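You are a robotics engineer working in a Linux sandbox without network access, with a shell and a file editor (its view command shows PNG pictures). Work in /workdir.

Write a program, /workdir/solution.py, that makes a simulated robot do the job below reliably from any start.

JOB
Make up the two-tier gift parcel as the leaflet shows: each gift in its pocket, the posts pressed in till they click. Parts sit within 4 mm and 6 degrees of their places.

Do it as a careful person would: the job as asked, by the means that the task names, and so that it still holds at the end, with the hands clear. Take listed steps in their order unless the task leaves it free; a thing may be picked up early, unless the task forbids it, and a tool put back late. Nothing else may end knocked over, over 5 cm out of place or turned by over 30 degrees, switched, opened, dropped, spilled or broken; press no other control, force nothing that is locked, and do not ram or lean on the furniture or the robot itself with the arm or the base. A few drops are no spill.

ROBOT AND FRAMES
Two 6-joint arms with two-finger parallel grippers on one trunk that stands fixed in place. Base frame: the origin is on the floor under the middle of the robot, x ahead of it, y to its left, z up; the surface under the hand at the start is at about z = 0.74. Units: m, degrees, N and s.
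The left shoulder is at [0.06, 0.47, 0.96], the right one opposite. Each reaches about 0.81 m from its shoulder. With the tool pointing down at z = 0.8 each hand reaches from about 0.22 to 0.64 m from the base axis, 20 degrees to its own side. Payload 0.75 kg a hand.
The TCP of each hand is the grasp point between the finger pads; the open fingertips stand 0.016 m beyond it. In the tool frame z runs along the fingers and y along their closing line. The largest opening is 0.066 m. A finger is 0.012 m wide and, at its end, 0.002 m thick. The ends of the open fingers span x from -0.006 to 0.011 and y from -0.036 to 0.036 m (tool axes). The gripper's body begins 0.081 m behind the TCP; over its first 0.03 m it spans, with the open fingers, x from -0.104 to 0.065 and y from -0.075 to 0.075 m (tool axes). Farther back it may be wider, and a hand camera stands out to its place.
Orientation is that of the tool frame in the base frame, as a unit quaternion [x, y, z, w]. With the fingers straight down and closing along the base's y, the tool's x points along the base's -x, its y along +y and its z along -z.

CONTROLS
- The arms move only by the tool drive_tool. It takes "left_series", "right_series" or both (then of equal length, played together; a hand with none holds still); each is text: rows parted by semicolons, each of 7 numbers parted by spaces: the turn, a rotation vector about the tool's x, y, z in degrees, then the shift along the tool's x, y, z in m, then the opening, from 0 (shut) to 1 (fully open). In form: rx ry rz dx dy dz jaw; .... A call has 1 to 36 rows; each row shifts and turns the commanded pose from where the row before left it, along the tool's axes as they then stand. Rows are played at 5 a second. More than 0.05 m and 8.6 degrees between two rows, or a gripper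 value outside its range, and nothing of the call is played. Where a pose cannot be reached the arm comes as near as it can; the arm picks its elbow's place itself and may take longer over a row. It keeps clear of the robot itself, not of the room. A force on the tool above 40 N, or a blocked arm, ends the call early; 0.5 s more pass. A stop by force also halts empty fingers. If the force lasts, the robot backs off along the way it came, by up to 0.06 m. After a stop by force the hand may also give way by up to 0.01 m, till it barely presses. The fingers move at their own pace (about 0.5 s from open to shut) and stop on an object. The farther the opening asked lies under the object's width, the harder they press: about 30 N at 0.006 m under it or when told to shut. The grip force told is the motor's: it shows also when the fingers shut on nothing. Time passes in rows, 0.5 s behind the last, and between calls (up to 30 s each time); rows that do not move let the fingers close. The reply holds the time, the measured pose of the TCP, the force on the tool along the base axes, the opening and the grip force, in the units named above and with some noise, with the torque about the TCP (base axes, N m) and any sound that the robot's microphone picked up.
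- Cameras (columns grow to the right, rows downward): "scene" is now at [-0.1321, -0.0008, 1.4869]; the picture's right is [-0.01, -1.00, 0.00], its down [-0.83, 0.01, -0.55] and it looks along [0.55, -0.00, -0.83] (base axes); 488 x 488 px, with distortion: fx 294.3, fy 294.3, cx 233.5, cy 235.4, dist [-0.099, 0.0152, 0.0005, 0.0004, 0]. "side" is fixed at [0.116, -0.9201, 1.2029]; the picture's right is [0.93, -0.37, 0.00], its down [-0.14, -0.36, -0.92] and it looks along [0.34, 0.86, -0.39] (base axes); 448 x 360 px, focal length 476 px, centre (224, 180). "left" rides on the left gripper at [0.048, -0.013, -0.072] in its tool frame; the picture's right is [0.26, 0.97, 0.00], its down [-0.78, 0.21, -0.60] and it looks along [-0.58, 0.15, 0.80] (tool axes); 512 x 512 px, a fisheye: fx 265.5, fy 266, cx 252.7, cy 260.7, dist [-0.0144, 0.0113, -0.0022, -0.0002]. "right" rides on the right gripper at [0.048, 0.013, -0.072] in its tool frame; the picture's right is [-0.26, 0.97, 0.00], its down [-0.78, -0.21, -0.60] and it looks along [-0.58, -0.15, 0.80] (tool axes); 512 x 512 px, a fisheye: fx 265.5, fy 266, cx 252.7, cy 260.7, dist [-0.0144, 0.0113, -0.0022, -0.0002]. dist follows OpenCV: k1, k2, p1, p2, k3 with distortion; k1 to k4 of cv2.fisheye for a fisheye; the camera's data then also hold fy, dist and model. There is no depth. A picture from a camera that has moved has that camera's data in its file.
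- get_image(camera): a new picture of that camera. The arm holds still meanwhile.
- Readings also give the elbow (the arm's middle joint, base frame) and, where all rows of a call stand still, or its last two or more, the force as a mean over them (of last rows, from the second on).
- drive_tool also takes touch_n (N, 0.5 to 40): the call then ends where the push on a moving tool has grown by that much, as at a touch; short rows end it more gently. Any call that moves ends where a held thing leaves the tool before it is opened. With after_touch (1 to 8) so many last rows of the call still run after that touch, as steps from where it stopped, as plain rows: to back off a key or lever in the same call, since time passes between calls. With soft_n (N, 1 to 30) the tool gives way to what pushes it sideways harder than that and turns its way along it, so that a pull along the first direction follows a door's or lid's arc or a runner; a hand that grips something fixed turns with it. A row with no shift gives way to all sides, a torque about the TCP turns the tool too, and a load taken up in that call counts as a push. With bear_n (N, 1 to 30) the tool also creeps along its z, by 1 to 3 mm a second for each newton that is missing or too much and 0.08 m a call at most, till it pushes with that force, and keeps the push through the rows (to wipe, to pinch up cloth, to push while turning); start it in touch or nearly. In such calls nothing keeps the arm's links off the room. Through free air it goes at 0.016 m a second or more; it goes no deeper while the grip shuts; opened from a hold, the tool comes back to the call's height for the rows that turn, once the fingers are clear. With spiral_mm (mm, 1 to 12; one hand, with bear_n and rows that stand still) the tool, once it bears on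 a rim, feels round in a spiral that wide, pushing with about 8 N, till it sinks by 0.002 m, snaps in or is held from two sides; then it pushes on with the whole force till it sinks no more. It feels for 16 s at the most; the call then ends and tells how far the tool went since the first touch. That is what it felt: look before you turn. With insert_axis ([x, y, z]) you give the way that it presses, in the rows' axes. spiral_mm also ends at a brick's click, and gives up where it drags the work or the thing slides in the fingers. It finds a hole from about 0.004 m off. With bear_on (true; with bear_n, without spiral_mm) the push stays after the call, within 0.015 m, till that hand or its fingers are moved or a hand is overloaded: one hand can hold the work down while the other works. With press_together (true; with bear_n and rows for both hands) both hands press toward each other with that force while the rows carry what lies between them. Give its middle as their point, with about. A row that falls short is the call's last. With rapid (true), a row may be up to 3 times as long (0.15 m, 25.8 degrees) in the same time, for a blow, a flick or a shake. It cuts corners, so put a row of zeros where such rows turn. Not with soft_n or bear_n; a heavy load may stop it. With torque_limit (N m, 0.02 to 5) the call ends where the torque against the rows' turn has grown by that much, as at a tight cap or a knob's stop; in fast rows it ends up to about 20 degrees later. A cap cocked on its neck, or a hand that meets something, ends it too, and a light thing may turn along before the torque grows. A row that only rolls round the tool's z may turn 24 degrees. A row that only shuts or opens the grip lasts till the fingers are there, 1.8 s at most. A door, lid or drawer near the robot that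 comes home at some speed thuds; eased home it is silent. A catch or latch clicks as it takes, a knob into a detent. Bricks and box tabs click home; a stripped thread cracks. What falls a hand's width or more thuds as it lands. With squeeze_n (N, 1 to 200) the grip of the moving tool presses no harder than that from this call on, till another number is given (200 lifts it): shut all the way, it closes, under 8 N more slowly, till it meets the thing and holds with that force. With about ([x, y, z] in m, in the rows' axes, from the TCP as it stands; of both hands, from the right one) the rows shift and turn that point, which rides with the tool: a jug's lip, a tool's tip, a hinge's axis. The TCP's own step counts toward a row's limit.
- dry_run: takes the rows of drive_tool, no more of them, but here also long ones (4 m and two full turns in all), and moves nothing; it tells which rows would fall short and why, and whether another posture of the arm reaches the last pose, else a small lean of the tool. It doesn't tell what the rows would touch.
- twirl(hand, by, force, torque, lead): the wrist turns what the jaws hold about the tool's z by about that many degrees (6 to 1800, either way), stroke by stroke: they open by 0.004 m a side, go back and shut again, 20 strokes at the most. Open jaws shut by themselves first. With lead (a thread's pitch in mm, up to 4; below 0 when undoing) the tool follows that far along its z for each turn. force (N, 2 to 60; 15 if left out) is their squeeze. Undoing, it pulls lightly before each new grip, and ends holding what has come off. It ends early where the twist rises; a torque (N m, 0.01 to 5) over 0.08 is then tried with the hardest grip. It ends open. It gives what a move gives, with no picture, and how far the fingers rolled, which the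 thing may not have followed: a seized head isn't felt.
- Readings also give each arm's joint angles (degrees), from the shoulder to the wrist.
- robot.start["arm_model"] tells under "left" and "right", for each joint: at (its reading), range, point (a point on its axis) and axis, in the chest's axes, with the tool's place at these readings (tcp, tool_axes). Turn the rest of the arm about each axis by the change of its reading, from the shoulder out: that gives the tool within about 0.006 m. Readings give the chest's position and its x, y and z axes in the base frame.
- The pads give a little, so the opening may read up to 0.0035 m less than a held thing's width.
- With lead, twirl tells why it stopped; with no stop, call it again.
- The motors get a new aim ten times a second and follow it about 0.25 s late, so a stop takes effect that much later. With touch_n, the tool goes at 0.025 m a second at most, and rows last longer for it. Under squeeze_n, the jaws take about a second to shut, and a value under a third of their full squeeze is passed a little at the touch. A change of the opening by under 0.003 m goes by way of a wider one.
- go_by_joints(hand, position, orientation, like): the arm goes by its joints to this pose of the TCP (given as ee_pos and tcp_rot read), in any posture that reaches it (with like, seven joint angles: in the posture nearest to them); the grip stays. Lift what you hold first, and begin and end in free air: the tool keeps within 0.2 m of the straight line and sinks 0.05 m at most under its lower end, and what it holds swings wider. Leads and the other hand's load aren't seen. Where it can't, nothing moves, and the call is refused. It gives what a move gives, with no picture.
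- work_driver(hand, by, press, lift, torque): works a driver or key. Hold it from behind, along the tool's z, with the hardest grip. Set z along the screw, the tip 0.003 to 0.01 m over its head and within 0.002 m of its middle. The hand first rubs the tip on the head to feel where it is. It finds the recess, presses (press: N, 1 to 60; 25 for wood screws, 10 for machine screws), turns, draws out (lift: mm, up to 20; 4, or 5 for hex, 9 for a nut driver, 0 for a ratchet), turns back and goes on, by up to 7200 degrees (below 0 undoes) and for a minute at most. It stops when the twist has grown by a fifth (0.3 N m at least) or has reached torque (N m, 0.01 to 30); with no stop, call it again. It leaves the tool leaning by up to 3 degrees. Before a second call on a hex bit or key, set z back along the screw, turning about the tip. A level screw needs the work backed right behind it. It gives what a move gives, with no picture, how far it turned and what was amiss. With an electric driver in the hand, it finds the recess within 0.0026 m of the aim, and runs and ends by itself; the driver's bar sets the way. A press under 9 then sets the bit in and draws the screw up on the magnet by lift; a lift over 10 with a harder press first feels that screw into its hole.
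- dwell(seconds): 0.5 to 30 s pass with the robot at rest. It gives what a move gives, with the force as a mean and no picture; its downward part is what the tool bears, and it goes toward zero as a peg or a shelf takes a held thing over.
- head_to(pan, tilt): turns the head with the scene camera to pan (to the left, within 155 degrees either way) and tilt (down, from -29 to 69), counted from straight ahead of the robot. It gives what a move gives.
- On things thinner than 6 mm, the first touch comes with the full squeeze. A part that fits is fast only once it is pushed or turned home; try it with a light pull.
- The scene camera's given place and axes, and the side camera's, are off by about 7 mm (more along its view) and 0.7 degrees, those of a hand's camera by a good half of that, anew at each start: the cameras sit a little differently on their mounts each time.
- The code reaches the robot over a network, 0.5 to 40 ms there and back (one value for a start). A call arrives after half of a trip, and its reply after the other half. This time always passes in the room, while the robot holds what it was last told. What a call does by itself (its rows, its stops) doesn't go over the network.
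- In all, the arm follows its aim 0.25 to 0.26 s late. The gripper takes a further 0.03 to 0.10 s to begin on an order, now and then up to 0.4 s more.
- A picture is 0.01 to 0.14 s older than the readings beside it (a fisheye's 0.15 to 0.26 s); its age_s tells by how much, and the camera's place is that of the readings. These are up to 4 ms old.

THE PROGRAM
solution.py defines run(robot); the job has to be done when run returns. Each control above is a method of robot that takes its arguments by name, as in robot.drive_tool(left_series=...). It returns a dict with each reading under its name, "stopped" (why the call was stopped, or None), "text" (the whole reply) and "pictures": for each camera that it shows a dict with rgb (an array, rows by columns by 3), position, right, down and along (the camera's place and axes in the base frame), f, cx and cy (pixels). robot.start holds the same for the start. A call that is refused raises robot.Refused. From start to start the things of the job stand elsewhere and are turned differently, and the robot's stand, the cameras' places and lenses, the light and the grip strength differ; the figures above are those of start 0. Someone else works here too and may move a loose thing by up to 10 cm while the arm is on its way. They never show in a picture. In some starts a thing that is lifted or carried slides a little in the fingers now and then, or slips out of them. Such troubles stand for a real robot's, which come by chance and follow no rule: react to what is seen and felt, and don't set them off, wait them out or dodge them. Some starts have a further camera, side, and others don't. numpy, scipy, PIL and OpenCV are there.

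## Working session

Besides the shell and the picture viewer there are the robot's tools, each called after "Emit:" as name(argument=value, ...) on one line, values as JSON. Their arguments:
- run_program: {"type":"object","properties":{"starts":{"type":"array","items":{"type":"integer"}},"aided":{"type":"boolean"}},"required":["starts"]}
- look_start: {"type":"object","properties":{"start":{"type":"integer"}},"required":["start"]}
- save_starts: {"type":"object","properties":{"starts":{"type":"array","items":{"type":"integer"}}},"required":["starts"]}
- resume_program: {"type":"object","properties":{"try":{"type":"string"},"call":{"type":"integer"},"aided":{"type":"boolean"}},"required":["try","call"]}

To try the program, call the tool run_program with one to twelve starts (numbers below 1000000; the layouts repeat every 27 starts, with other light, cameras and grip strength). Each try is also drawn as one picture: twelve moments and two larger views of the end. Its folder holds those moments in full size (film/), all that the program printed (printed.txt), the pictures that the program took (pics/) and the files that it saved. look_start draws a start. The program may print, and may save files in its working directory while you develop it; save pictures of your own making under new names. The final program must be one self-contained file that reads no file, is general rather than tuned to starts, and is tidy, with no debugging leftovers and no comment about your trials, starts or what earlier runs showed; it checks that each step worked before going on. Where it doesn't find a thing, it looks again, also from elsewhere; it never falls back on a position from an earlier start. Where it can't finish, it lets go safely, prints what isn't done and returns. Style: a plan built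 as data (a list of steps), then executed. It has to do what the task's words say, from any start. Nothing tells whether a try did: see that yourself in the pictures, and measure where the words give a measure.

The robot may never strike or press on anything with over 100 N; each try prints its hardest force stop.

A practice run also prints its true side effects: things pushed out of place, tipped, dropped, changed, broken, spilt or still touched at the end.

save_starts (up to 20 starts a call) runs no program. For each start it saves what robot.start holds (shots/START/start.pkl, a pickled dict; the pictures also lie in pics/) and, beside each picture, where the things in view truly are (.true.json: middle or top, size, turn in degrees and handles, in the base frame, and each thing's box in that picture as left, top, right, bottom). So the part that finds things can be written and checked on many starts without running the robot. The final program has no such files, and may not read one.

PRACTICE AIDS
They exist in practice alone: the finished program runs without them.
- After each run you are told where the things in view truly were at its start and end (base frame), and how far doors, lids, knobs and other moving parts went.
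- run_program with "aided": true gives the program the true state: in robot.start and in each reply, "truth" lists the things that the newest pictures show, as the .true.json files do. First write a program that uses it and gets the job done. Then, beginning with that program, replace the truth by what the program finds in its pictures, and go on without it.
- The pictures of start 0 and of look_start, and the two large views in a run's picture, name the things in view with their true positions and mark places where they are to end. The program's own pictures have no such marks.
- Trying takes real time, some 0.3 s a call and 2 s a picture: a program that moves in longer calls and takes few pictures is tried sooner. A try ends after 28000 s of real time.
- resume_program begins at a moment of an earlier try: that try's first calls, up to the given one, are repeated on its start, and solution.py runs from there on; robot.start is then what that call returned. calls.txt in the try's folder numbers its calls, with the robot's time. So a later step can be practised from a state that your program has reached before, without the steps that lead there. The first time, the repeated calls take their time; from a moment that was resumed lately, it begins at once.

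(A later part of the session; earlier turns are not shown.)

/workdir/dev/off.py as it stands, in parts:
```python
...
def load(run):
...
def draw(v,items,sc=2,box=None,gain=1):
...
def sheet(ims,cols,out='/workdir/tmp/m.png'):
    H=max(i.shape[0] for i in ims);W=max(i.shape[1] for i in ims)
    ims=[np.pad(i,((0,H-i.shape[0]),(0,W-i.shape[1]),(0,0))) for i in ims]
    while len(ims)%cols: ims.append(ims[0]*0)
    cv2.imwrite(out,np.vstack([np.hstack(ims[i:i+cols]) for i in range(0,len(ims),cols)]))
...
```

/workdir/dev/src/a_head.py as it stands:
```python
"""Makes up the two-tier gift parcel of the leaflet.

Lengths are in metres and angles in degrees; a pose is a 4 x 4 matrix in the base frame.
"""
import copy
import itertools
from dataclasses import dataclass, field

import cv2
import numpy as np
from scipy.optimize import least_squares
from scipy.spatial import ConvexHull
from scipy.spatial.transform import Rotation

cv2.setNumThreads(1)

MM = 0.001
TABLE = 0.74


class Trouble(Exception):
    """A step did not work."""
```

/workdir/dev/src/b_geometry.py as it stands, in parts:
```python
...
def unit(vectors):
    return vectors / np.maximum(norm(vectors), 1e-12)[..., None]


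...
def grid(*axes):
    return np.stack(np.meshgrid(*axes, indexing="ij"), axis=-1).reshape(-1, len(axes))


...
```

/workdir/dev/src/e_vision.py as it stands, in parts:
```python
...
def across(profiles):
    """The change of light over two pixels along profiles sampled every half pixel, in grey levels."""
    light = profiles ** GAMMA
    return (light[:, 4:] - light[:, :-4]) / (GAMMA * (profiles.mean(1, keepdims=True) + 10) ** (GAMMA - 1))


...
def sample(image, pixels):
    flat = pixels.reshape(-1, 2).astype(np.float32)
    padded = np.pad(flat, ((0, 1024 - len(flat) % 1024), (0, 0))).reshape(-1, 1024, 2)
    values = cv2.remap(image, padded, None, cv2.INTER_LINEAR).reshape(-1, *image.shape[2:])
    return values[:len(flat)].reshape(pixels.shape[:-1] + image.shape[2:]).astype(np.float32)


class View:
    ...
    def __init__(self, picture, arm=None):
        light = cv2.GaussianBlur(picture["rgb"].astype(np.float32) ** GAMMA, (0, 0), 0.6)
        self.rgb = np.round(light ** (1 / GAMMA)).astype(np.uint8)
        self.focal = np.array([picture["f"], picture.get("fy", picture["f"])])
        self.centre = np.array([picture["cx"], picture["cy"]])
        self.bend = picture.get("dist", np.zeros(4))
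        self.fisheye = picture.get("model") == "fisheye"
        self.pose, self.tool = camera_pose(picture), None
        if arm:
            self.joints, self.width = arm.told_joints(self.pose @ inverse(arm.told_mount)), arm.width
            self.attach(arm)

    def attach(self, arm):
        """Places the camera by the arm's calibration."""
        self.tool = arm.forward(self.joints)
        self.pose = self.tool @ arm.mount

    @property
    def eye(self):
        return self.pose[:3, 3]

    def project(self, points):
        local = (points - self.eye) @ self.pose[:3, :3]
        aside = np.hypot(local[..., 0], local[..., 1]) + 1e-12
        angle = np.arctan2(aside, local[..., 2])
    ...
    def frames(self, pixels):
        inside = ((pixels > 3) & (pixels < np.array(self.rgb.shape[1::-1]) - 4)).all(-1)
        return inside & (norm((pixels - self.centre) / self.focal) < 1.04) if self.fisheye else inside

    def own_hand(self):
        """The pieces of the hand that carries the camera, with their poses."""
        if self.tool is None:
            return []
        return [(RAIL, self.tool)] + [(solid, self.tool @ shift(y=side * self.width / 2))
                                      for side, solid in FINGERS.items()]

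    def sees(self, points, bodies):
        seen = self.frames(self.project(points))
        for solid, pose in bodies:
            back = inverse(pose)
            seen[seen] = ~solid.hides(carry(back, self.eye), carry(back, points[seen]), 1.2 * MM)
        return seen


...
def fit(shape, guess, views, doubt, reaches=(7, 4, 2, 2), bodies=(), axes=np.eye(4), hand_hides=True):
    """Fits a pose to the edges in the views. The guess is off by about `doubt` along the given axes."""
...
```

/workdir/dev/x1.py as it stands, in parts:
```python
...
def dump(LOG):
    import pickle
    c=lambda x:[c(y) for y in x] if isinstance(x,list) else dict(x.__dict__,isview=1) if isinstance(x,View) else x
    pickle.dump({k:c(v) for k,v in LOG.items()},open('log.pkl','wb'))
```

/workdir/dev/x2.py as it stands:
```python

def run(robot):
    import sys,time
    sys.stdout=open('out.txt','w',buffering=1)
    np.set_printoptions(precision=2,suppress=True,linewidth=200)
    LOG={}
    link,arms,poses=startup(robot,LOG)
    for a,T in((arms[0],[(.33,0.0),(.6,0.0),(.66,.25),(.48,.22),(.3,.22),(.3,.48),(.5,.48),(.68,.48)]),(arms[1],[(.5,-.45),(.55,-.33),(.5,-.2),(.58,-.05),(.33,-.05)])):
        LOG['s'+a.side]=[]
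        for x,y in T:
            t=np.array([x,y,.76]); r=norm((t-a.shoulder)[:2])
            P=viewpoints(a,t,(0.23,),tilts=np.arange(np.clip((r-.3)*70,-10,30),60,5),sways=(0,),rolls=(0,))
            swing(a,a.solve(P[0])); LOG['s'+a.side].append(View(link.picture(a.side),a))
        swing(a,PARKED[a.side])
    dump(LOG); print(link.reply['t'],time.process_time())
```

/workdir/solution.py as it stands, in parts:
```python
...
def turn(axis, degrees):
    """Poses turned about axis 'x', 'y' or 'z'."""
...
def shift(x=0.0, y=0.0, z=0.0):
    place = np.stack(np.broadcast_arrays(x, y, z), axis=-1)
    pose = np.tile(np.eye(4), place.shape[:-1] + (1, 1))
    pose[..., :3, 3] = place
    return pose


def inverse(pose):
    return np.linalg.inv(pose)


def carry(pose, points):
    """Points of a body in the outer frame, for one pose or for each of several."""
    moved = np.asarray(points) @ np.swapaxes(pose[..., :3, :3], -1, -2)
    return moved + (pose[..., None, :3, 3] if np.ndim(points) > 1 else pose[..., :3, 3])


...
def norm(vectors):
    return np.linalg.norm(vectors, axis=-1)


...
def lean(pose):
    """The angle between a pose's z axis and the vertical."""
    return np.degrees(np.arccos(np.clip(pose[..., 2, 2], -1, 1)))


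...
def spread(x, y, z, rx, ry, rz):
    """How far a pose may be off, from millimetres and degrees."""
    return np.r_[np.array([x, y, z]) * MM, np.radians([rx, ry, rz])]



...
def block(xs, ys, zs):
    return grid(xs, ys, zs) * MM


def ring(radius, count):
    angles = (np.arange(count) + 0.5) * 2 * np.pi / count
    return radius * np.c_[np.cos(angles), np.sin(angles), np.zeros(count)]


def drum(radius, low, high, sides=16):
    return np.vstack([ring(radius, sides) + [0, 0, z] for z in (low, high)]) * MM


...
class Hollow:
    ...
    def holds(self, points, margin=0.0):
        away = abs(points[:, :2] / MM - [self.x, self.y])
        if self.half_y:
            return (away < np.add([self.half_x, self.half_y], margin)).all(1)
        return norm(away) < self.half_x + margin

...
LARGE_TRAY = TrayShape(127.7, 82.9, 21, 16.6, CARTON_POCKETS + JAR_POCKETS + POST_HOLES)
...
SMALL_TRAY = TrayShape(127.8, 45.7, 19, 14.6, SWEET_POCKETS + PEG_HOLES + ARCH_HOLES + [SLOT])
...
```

View /workdir/tmp/m.png

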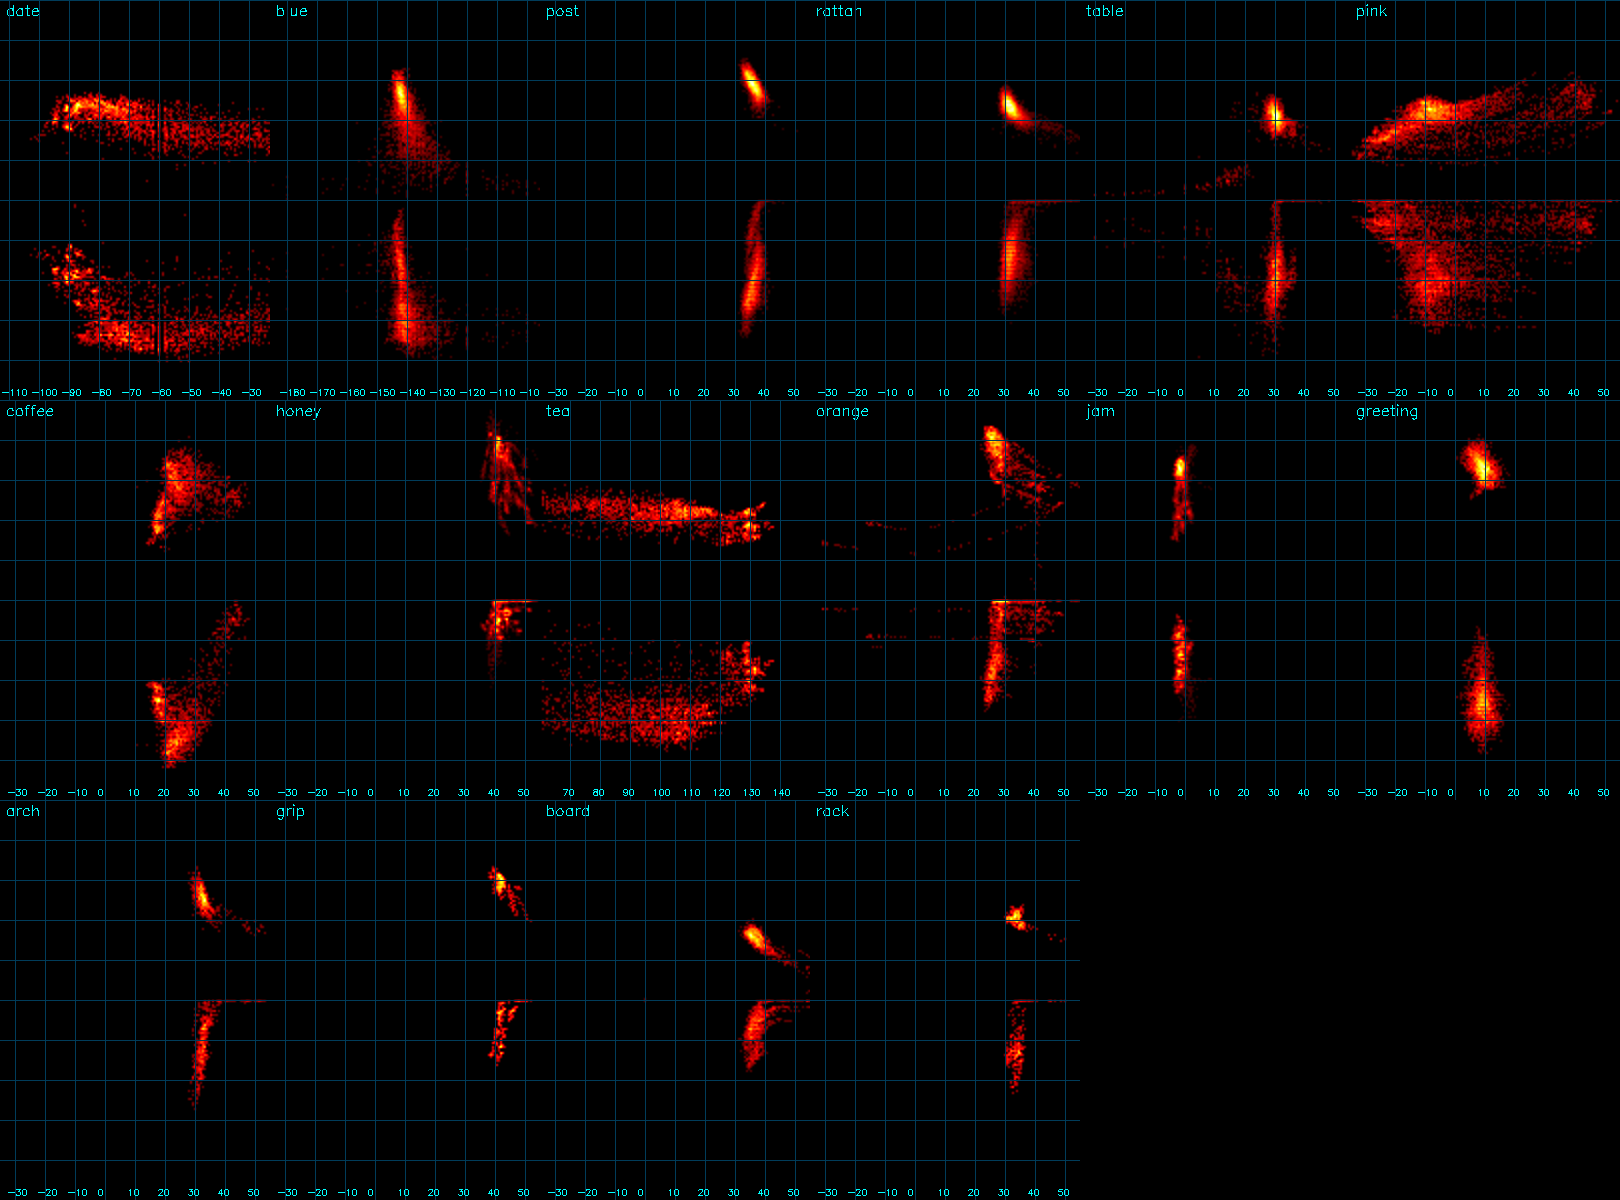

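```bash
cd /workdir/dev; cat > u10.py <<'EOF'
from off import *
ims=[]
for r in('c27','c50','c39'):
    L=load(r); xs,ys=np.arange(1.0,.15,-.003),np.arange(.95,-.95,-.003); P=grid(xs,ys,[.745]); C=[]
    for v in L['left']+L['sleft']+L['right']+L['sright']:
        c=sample(v.rgb,v.project(P)); c[~(v.sees(P,v.own_hand())&(unit(v.eye-P)[:,2]>.55))]=np.nan; C.append(c)
    c=np.nan_to_num(np.nanmedian(C,0)).reshape(len(xs),len(ys),3).astype(np.uint8); v=L['scene']; s=sample(v.rgb,v.project(P)).reshape(c.shape).astype(np.uint8)
    h=cv2.cvtColor(c.astype(np.float32)/255,cv2.COLOR_RGB2HSV)
    ims+=[c[...,::-1],s[...,::-1],cv2.applyColorMap(np.clip(128+(h[...,0]-33)*10-(h[...,1]-.36)*700,0,255).astype(np.uint8),cv2.COLORMAP_JET)]
L=load('c40'); t={t['name']:t for t in L['truth']}
ims+=[draw(L['sleft'][2],[],2,(0,60,316,350)),draw(L['sright'][1],[],2,(196,100,512,390)),draw(L['scene'],[],1.3)]
sheet(ims,3)
EOF
python3 u10.py 2>/dev/null
```

```text
(no output)
```

View /workdir/tmp/m.png

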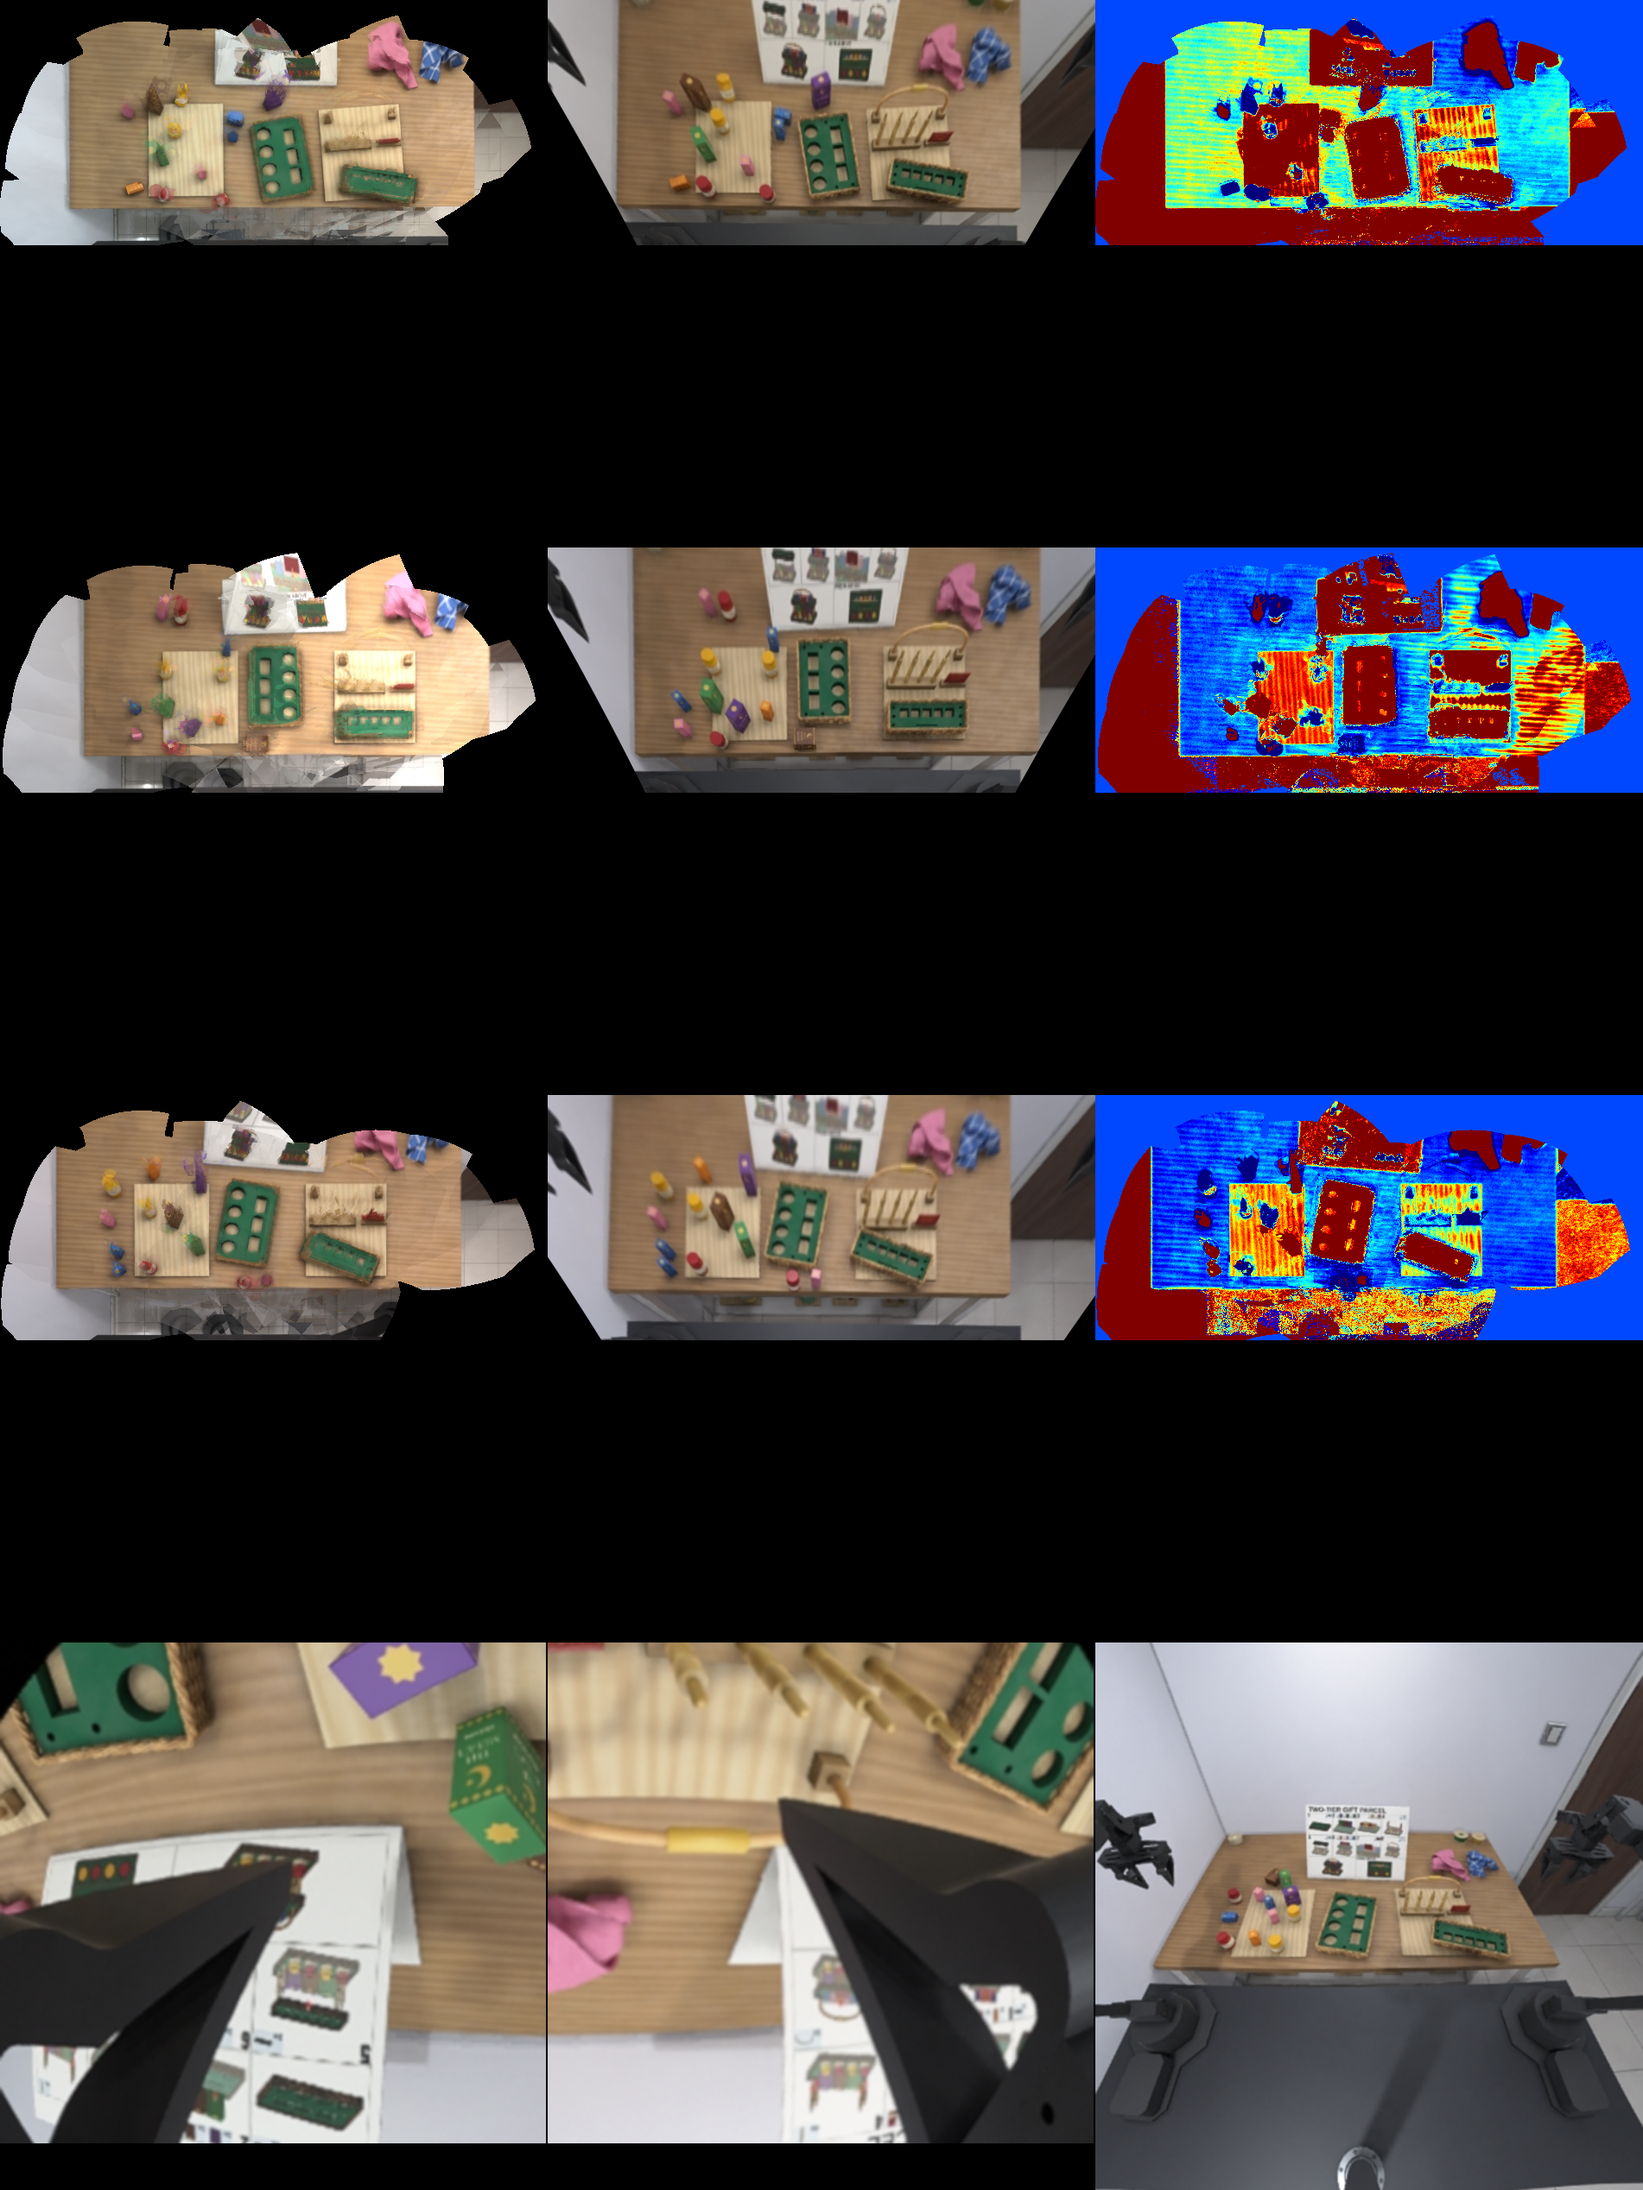

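```bash
cd /workdir/dev; cat > src/f_kinds.py <<'EOF'

# ---------------------------------------------------------------- the kinds of parts

# Ranges of hue, saturation and value, each with how much it counts.
PAINTS = {
    "green": [((60, 141), (0.25, 0.56), (0.15, 1.1), 1), ((60, 128), (0.25, 0.8), (0.12, 1.1), 1)],
    "brown": [((11, 23), (0.27, 0.8), (0.1, 0.7), 1), ((11, 28), (0.57, 0.82), (0.1, 0.42), 1)],
    "purple": [((-108, -38), (0.2, 0.7), (0.12, 1.1), 1), ((-108, 0), (0.2, 0.6), (0.12, 0.5), 0.8)],
    "blue": [((-155, -122), (0.2, 0.9), (0.15, 1.1), 1)],
    "pink": [((-40, -6), (0.15, 0.55), (0.35, 1.1), 1), ((-40, 10), (0.25, 0.54), (0.35, 1.1), 0.75)],
    "orange": [((19, 32), (0.62, 1.1), (0.42, 1.1), 1), ((19, 36), (0.5, 1.1), (0.92, 1.1), 0.9)],
    "red": [((-8, 9), (0.55, 1.1), (0.15, 1.1), 1), ((-6, 3), (0.3, 1.1), (0.55, 1.1), 0.8)],
    "yellow": [((34, 62), (0.66, 1.1), (0.25, 1.1), 1), ((39, 62), (0.38, 1.1), (0.8, 1.1), 1)],
    "cream": [((0, 70), (-0.1, 0.3), (0.4, 1.1), 1)],
    "gold": [((36, 65), (0.25, 0.72), (0.4, 1.1), 1)],
    "wine": [((-8, 17), (0.42, 0.9), (0.15, 0.9), 1)],
    "bamboo": [((32, 46), (0.5, 0.72), (0.25, 1.1), 1), ((38, 52), (0.42, 0.72), (0.5, 1.1), 1)],
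    "cane": [((26, 40), (0.47, 0.68), (0.35, 1.1), 1), ((28, 50), (0.36, 0.68), (0.7, 1.1), 0.7)],
    "wood": [((22, 62), (0.12, 0.56), (0.2, 1.1), 1)],
    "paper": [((-190, 190), (-0.1, 0.13), (0.5, 1.1), 1)],
}


def likeness(rgb, paint):
    """From 0 to 1, how much colours look like a paint."""
    hsv = cv2.cvtColor(np.float32(rgb).reshape(1, -1, 3) / 255, cv2.COLOR_RGB2HSV)[0] if rgb.size else np.zeros((0, 3))
    channels, best = ((hsv[:, 0] + 180) % 360 - 180, hsv[:, 1], hsv[:, 2]), 0
    for *ranges, worth in PAINTS[paint]:
        for values, (low, high), softness in zip(channels, ranges, (5, 0.08, 0.08)):
            worth = np.minimum(worth, np.minimum(values - low, high - values) / softness + 0.5)
        best = np.maximum(best, worth)
    return best.reshape(rgb.shape[:-1])


class Kind(Solid):
    """A kind of part: painted convex pieces, and the ways in which it can rest."""

    def __init__(self, name, painted, rests, turns, bands=(), seal=0.0):
        super().__init__(*(piece for _, piece in painted))
        self.name, self.paints, self.rests = name, np.array([paint for paint, _ in painted]), rests
        self.turns = turns          # in how many turns about z it looks the same; 0 if it is round
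        self.bands = bands          # rings (radius, z, way) where the first paint gives way to another
        self.seal = seal * MM       # z of the gold seal that marks the top
        self.size = np.ptp(self.corners, axis=0)
        self.foot = -self.corners[:, 2].min()
        outward = unit(self.one_side + self.other_side)
        buried = np.any([(carry_planes(planes, self.points + 0.5 * MM * outward) < 0).all(1)
                         for planes in self.planes], axis=0)
        skin = np.random.default_rng(0).permutation(np.flatnonzero(~buried))[:90]
        self.skin, self.skin_normals = (self.points - 2.5 * MM * outward)[skin], outward[skin]
        self.skin_paints = self.paints[self.piece[skin]]

    def outline(self, eye):
        edges = [super().outline(eye)]
        for radius, z, way in self.bands:
            points = (ring(radius, 32) + [0, 0, z]) * MM
            points = points[(unit(eye - points) * ring(1, 32)).sum(1) > 0.3]
            outward = np.tile([0, 0, way], (len(points), 1))
            edges.append((points, unit(np.cross(points, outward)), outward, np.zeros(len(points), int)))
        return [np.concatenate(column) for column in zip(*edges)]

    def contrast(self, view, profiles, pieces):
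        trust = np.zeros((len(profiles), profiles.shape[1] - 4))
        for paint in set(self.paints[pieces]):
            chosen = self.paints[pieces] == paint
            like = np.pad(cv2.blur(likeness(profiles[chosen], paint), (5, 1)), ((0, 0), (4, 4)), "edge")
            trust[chosen] = 0.08 + 0.92 * like[:, :-12] * (1 - 0.7 * like[:, 12:])
        return norm(across(profiles)), trust

    def resting(self, rest, place):
        """The pose of a rest with the lowest point at the given place."""
        return shift(*place) @ shift(z=-carry(rest, self.corners)[:, 2].min()) @ rest


def carry_planes(planes, points):
    return points @ planes[:, :3].T + planes[:, 3]


UPRIGHT, ON_FACE, ON_SIDE = np.eye(4), turn("x", 90), turn("y", 90)


def carton(name, paint, width, depth, height):
    box = block(*np.outer([width, depth, height], [-0.5, 0.5]))
    square = width == depth
    return Kind(name, [(paint, box)], [UPRIGHT, ON_FACE] + [ON_SIDE] * (not square), 4 if square else 2, seal=height / 2)


def jar(name, paint):
    shoulder = np.vstack([drum(21.7, 1, 11, 32), drum(19, 15, 17, 32)[32:]])
    return Kind(name, [(paint, drum(19.9, 17, 28, 32)), (paint, shoulder), ("cream", drum(21.9, -20, 1, 32)),
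                       (paint, drum(21.5, -27.5, -20, 32))], [UPRIGHT, ON_FACE, turn("x", 180)], 0,
                bands=((21.9, 1, -1), (21.9, -20, 1)))


def hoop():
    """The pieces of the arch on both sides of its grip, which is at the origin."""
    angles = np.radians(np.linspace(0, 78, 9))
    spine = np.r_[[[112, 0, -96.5]], np.c_[112 * np.cos(angles), 0 * angles, 50 * np.sin(angles) - 50]] * MM
    slopes = np.r_[0, np.degrees(np.arctan2(112 * np.sin(angles), 50 * np.cos(angles)))]
    rings = carry(shift(*spine.T) @ turn("y", -slopes), ring(4.3, 12) * MM)
    return [("cane", np.vstack(pair) * [side, 1, 1]) for side in (-1, 1) for pair in zip(rings, rings[1:])]


TEA = carton("tea carton", "green", 56, 34, 76)
COFFEE = carton("coffee carton", "brown", 56, 34, 76)
DATES = carton("date carton", "purple", 56, 34, 76)
JAM, HONEY = jar("jam jar", "red"), jar("honey jar", "yellow")
BLUE, PINK, ORANGE = (carton(paint + " sweet carton", paint, 28, 28, 54) for paint in ("blue", "pink", "orange"))
POST = Kind("post", [("bamboo", drum(6.5, -40.5, 40.5)), ("bamboo", drum(3.5, 40.5, 65)),
                     ("bamboo", drum(4, -55.5, -40.5))], [UPRIGHT, ON_FACE], 0)
SIGN = Kind("sign", [("wine", block((-35, 35), (-1.5, 1.5), (-23, 23)))], [UPRIGHT, ON_FACE], 2)
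ARCH = Kind("arch", [("gold", carry(ON_SIDE, drum(7.5, -24, 24)))] + hoop(), [UPRIGHT, ON_FACE], 2)


# ---------------------------------------------------------------- finding parts

def paint_map(view, paint):
    if paint not in view.maps:
        view.maps[paint] = np.uint8(likeness(view.rgb, paint) * 255)
    return view.maps[paint]


def best_views(views, kind, pose, count, bodies=()):
    """The views that show most of a part, and show it largest."""
    points = carry(pose, kind.skin[:20])
    worth = [view.sees(points, [*bodies, *view.own_hand()]).mean() / norm(view.eye - pose[:3, 3]) for view in views]
    return [views[index] for index in np.argsort(worth)[::-1][:count] if worth[index] > 0.3 * max(worth)]


def filling(kind, poses, views, bodies=()):
    """For each pose, the share of the part's skin that the views show in the right paint."""
    points, normals = carry(poses, kind.skin), kind.skin_normals @ np.swapaxes(poses[..., :3, :3], -1, -2)
    shown, total = 0, 1.0
    for view in views:
        pixels = view.project(points)
        weights = np.clip((unit(view.eye - points) * normals).sum(-1) + 0.6, 0, 1) * sample(view.open, pixels)
        if bodies:
            weights = weights * view.sees(points, bodies)
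        for paint in set(kind.paints):
            chosen = kind.skin_paints == paint
            shown = shown + (sample(paint_map(view, paint), pixels[..., chosen, :]) * weights[..., chosen]).sum(-1) / 255
        total = total + weights.sum(-1)
    return shown / total


def votes_for(kind, rest, ground, views):
    """For each place on the ground, how well the views agree that the part's paint is above it."""
    middle = kind.resting(rest, (0, 0, 0))[2, 3]
    span = 0.3 * np.ptp(carry(rest, kind.pieces[0] if kind is ARCH else kind.corners)[:, 2])
    points = ground + grid([0], [0], [middle - span, middle, middle + span])[:, None]
    shown, total = 0, 3.0
    for view in views:
        pixels = view.project(points)
        weights = sample(view.open, pixels) / np.maximum(norm(points - view.eye), 0.25) ** 2
        shown = shown + sample(paint_map(view, kind.paints[0]), pixels) / 255 * weights
        total = total + weights
    return (shown / total).mean(0)


def turn_seal_up(kind, pose, views, bodies):
    """Turns the pose end over end if the gold seal shows at its foot, or is missing at its top."""
    evidence = 0.0
    for view, end in itertools.product(views, (1, -1)):
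        points = carry(pose, ring(4 * MM, 8) + [0, 0, end * kind.seal])
        sight = view.eye - points.mean(0)
        facing = end * unit(sight) @ pose[:3, 2]
        if facing > 0.2 and view.sees(points, [*bodies, *view.own_hand()]).all():
            gold = likeness(sample(view.rgb, view.project(points)), "gold").mean()
            evidence += end * np.clip(4 * gold - 1, -1, 1) * facing / norm(sight)
    return pose if evidence >= 0 else pose @ turn("y", 180)


def refine(kind, pose, views, bodies, reaches=(7, 5, 3, 2, 2)):
    """Fits a part from a rough pose; gives how sure the find is, and the pose."""
    found = fit(kind, pose, views, spread(8, 8, 4, 8, 8, 15), reaches, bodies)
    return found.quality * filling(kind, found.pose, views, bodies), found.pose


def examine(kind, place, views, bodies, rests):
    """The best pose for a part that rests about the given place."""
    bodies = [(solid, pose) for solid, pose in bodies if norm(pose[:2, 3] - place[:2]) < 0.22]
    views = best_views(views, kind, kind.resting(rests[0], place), 6, bodies)
    x, y, yaw = grid(np.arange(-8, 9, 4) * MM, np.arange(-8, 9, 4) * MM, np.arange(0, 360, 15)).T
    guesses = []
    for rest in rests:
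        chosen = yaw < (360 / (kind.turns or 360) if rest is UPRIGHT else 180 if kind.seal else 360)
        poses = shift(*place) @ shift(x[chosen], y[chosen]) @ turn("z", yaw[chosen]) @ kind.resting(rest, (0, 0, 0))
        scores = filling(kind, poses, views) * np.ones(len(poses))
        guesses.append((scores.max(), poses[scores.argmax()]))
    floor = max(0.3, max(guesses, key=first)[0] - 0.2)
    sureness, pose = max([refine(kind, pose, views, bodies) for score, pose in guesses if score > floor],
                         key=first, default=(0, None))
    return sureness, pose

EOF
python3 - <<'EOF'
s=open('src/e_vision.py').read()
s=s.replace('''            self.attach(arm)

''','''            self.attach(arm)
        self.maps = {}

    @functools.cached_property
    def open(self):
        """1 for the pixels that show the room and not the camera's own hand."""
        mask = np.uint8(self.frames(np.dstack(np.indices(self.rgb.shape[:2])[::-1])))
        for solid, pose in self.own_hand()[1:]:
            for index in range(len(solid.pieces)):
                pixels = self.project(carry(pose, solid.points[solid.piece == index]))
                cv2.fillConvexPoly(mask, cv2.convexHull(np.int32(pixels)), 0)
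        return cv2.erode(mask, np.ones((7, 7)))

''')
open('src/e_vision.py','w').write(s)
EOF
sed -i 's/^import itertools/import functools\nimport itertools/' src/a_head.py
cat src/[a-f]_*.py calib.py x1.py x2.py > ../solution.py; cat > u11.py <<'EOF'
from off import *
ims=[]
for r in sys.argv[1:] or sorted(glob.glob('/workdir/runs/c??')):
    L=load(r[-3:]); V=L['left']+L['sleft']+L['right']+L['sright']; t0=time.time()
    B=[(LARGE_TRAY.solid,L['trays'][0]),(SMALL_TRAY.solid,L['trays'][1])]
    G=grid(np.arange(.2,.85,.006),np.arange(-.65,.7,.006),[.744])
    for sh,T in zip((LARGE_TRAY,SMALL_TRAY),L['trays']): G=G[~sh.insert.holds(carry(inverse(T),G),15)]
    print(r); F=[]
    for kind,n in((DATES,1),(TEA,1),(BLUE,2),(JAM,2),(HONEY,2),(PINK,2),(ORANGE,1),(COFFEE,1),(SIGN,1),(POST,4),(ARCH,1)):
        rests=kind.rests[:1] if kind in(SIGN,POST,ARCH) else kind.rests
        vo=np.max([votes_for(kind,q,G,V) for q in rests[:2]],0); C=[]
        for b,T in B[2:]: vo[norm(G[:,:2]-T[:2,3])<.022]=0
        for k in range(n+2):
            p=G[vo.argmax()]; m=vo.max(); vo[norm(G-p)<.035]=0
            C.append((*examine(kind,p,V,B,rests),m))
        C.sort(key=lambda c:-c[0]); o=''
        for s,T,m in C[:n]:
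            if T is None: o+=' MISSING'; continue
            if kind.seal: T=turn_seal_up(kind,T,V,B)
            B.append((kind,T)); F.append((kind.name,T)); t=min(L['truth'],key=lambda t:norm(T[:2,3]-t['centre'][:2])); e=(T[:3,3]-t['centre'])*1000
            o+=' | %.2f v%.2f'%(s,m)+(' %s %s tilt %.0f/%d'%(t['name'][-9:],e.round(),lean(T),t['tilt']) if kind is not POST else ' z%.1f t%.1f'%(T[2,3]*1000,lean(T)))
        print('  %-7s'%kind.name[:6],o,' rest',' '.join('%.2f/%.2f'%(c[0],c[2]) for c in C[n:]))
    print(time.time()-t0); pickle.dump(F,open('/workdir/runs/'+r[-3:]+'/found.pkl','wb'))
sheet([draw(v,B[2:],2,(0,0,480,300)) for v in L['sleft'][2:4]+L['sleft'][6:7]+L['sright'][1:2]],2)
EOF
python3 u11.py c29 c50 c40
```

```text
c29
  date c   | 0.80 v0.95 te carton [ 1.  1. -2.] tilt 0/0  rest 0.17/0.93 0.09/0.51
  tea ca   | 0.21 v0.98 ea carton [-13.   8.  -1.] tilt 179/0  rest 0.17/0.77 0.14/0.98
  blue s   | 0.51 v0.86 et carton [ 1.  0. -2.] tilt 1/0 | 0.50 v0.76 ttan arch [ 188. -256.  -25.] tilt 86/0  rest 0.41/0.78 0.40/0.92
  jam ja   | 0.23 v0.69 l jam jar [ 0.  1. -1.] tilt 3/0 | 0.20 v0.78 l jam jar [ 2.  0. -1.] tilt 2/0  rest 0.00/0.38 0.00/0.37
  honey    | 0.47 v0.86 honey jar [ 2.  1. -1.] tilt 95/90 | 0.35 v0.80 honey jar [ 2.  0. -1.] tilt 1/0  rest 0.19/0.82 0.06/0.49
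  pink s   | 0.57 v0.84 et carton [ 2.  0. -2.] tilt 0/0 | 0.40 v0.83 ttan arch [196. -73. -29.] tilt 88/0  rest 0.37/0.86 0.33/0.84
  orange   | 0.48 v0.79 et carton [ 2.  2. -2.] tilt 0/0  rest 0.16/0.22 0.00/0.32
  coffee   | 0.33 v0.66 ee carton [ 2.  1. -2.] tilt 0/0  rest 0.12/0.80 0.00/0.45
  sign     | 0.54 v0.67 ting sign [ 1. -0.  0.] tilt 7/0  rest 0.52/0.64 0.05/0.75
  post     | 0.58 v0.86 z801.0 t0.1 | 0.53 v0.87 z800.6 t0.8 | 0.49 v0.86 z800.4 t0.3 | 0.48 v0.91 z800.5 t0.1  rest 0.00/0.48 0.00/0.36
  arch     | 0.56 v0.90 ttan arch [-1.  0. 44.] tilt 2/0  rest 0.07/0.59 0.00/0.62
9.540599584579468
c50
  date c   | 0.67 v0.89 te carton [-2. -0. -2.] tilt 1/0  rest 0.66/0.95 0.17/0.73
  tea ca   | 0.28 v0.90 ea carton [-9. 13. -2.] tilt 179/0  rest 0.28/0.93 0.22/0.66
  blue s   | 0.55 v0.83 ttan arch [ 211. -304.  -41.] tilt 95/0 | 0.51 v0.81 ttan arch [ 185. -273.  -29.] tilt 93/0  rest 0.47/0.77 0.25/0.94
  jam ja   | 0.29 v0.76 l jam jar [-1.  0. -1.] tilt 7/0 | 0.19 v0.78 l jam jar [-2. -2.  0.] tilt 21/17  rest 0.05/0.36 0.00/0.43
  honey    | 0.33 v0.83 honey jar [-2.  1. -1.] tilt 1/0 | 0.26 v0.85 honey jar [ 0. -1. -1.] tilt 5/0  rest 0.22/0.37 0.12/0.37
  pink s   | 0.50 v0.85 et carton [-2.  0. -3.] tilt 4/0 | 0.49 v0.88 et carton [-1.  1. -3.] tilt 177/0  rest 0.37/0.89 0.32/0.89
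  orange   | 0.56 v0.97 et carton [-1. -0. -2.] tilt 1/0  rest 0.09/0.22 0.08/0.27
  coffee   | 0.04 v0.62 ee carton [-14.  12.   2.] tilt 96/90  rest 0.00/0.66 0.00/0.57
  sign     | 0.51 v0.59 ting sign [ 1. -1. -1.] tilt 5/0  rest 0.46/0.64 0.05/0.77
  post     | 0.52 v0.87 z799.5 t0.5 | 0.51 v0.92 z797.7 t0.1 | 0.50 v0.77 z798.2 t0.6 | 0.49 v0.82 z800.1 t0.3  rest 0.08/0.36 0.00/0.46
  arch     | 0.36 v0.86 ttan arch [ 5. -1. 39.] tilt 5/0  rest 0.04/0.73 0.00/0.71
9.187751531600952
c40
  date c   | 0.68 v0.94 te carton [ 1.  0. -2.] tilt 1/0  rest 0.22/0.89 0.20/0.76
  tea ca   | 0.81 v0.84 ea carton [ 1.  0. -2.] tilt 13/14  rest 0.37/0.87 0.25/0.55
  blue s   | 0.59 v0.91 et carton [ 3.  1. -3.] tilt 90/90 | 0.48 v0.83 ttan arch [ 218. -315.  -47.] tilt 91/0  rest 0.37/0.82 0.16/0.87
  jam ja   | 0.34 v0.90 l jam jar [ 0. -0.  0.] tilt 2/0 | 0.30 v0.82 l jam jar [ 1.  0. -0.] tilt 18/13  rest 0.00/0.55 0.00/0.41
  honey    | 0.38 v0.82 honey jar [ 1. -0. -1.] tilt 1/0 | 0.33 v0.88 honey jar [ 1.  1. -1.] tilt 1/0  rest 0.10/0.45 0.07/0.46
  pink s   | 0.66 v0.87 et carton [ 1.  0. -2.] tilt 1/0 | 0.41 v0.93 ttan arch [172. -66. -31.] tilt 82/0  rest 0.40/0.87 0.36/0.87
  orange   | 0.66 v0.87 et carton [ 1.  1. -2.] tilt 0/0  rest 0.26/0.31 0.10/0.25
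  coffee   MISSING  rest 0.00/0.53 0.00/0.48
  sign     | 0.60 v0.78 ting sign [ 1. -1. -1.] tilt 4/0  rest 0.03/0.90 0.00/0.83
  post     | 0.55 v0.85 z798.3 t0.5 | 0.53 v0.87 z801.4 t0.6 | 0.49 v0.84 z799.2 t0.6 | 0.47 v0.86 z799.8 t0.4  rest 0.02/0.35 0.00/0.43
  arch     | 0.50 v0.93 ttan arch [-1. -1. 43.] tilt 2/0  rest 0.10/0.68 0.02/0.66
9.01082158088684
```

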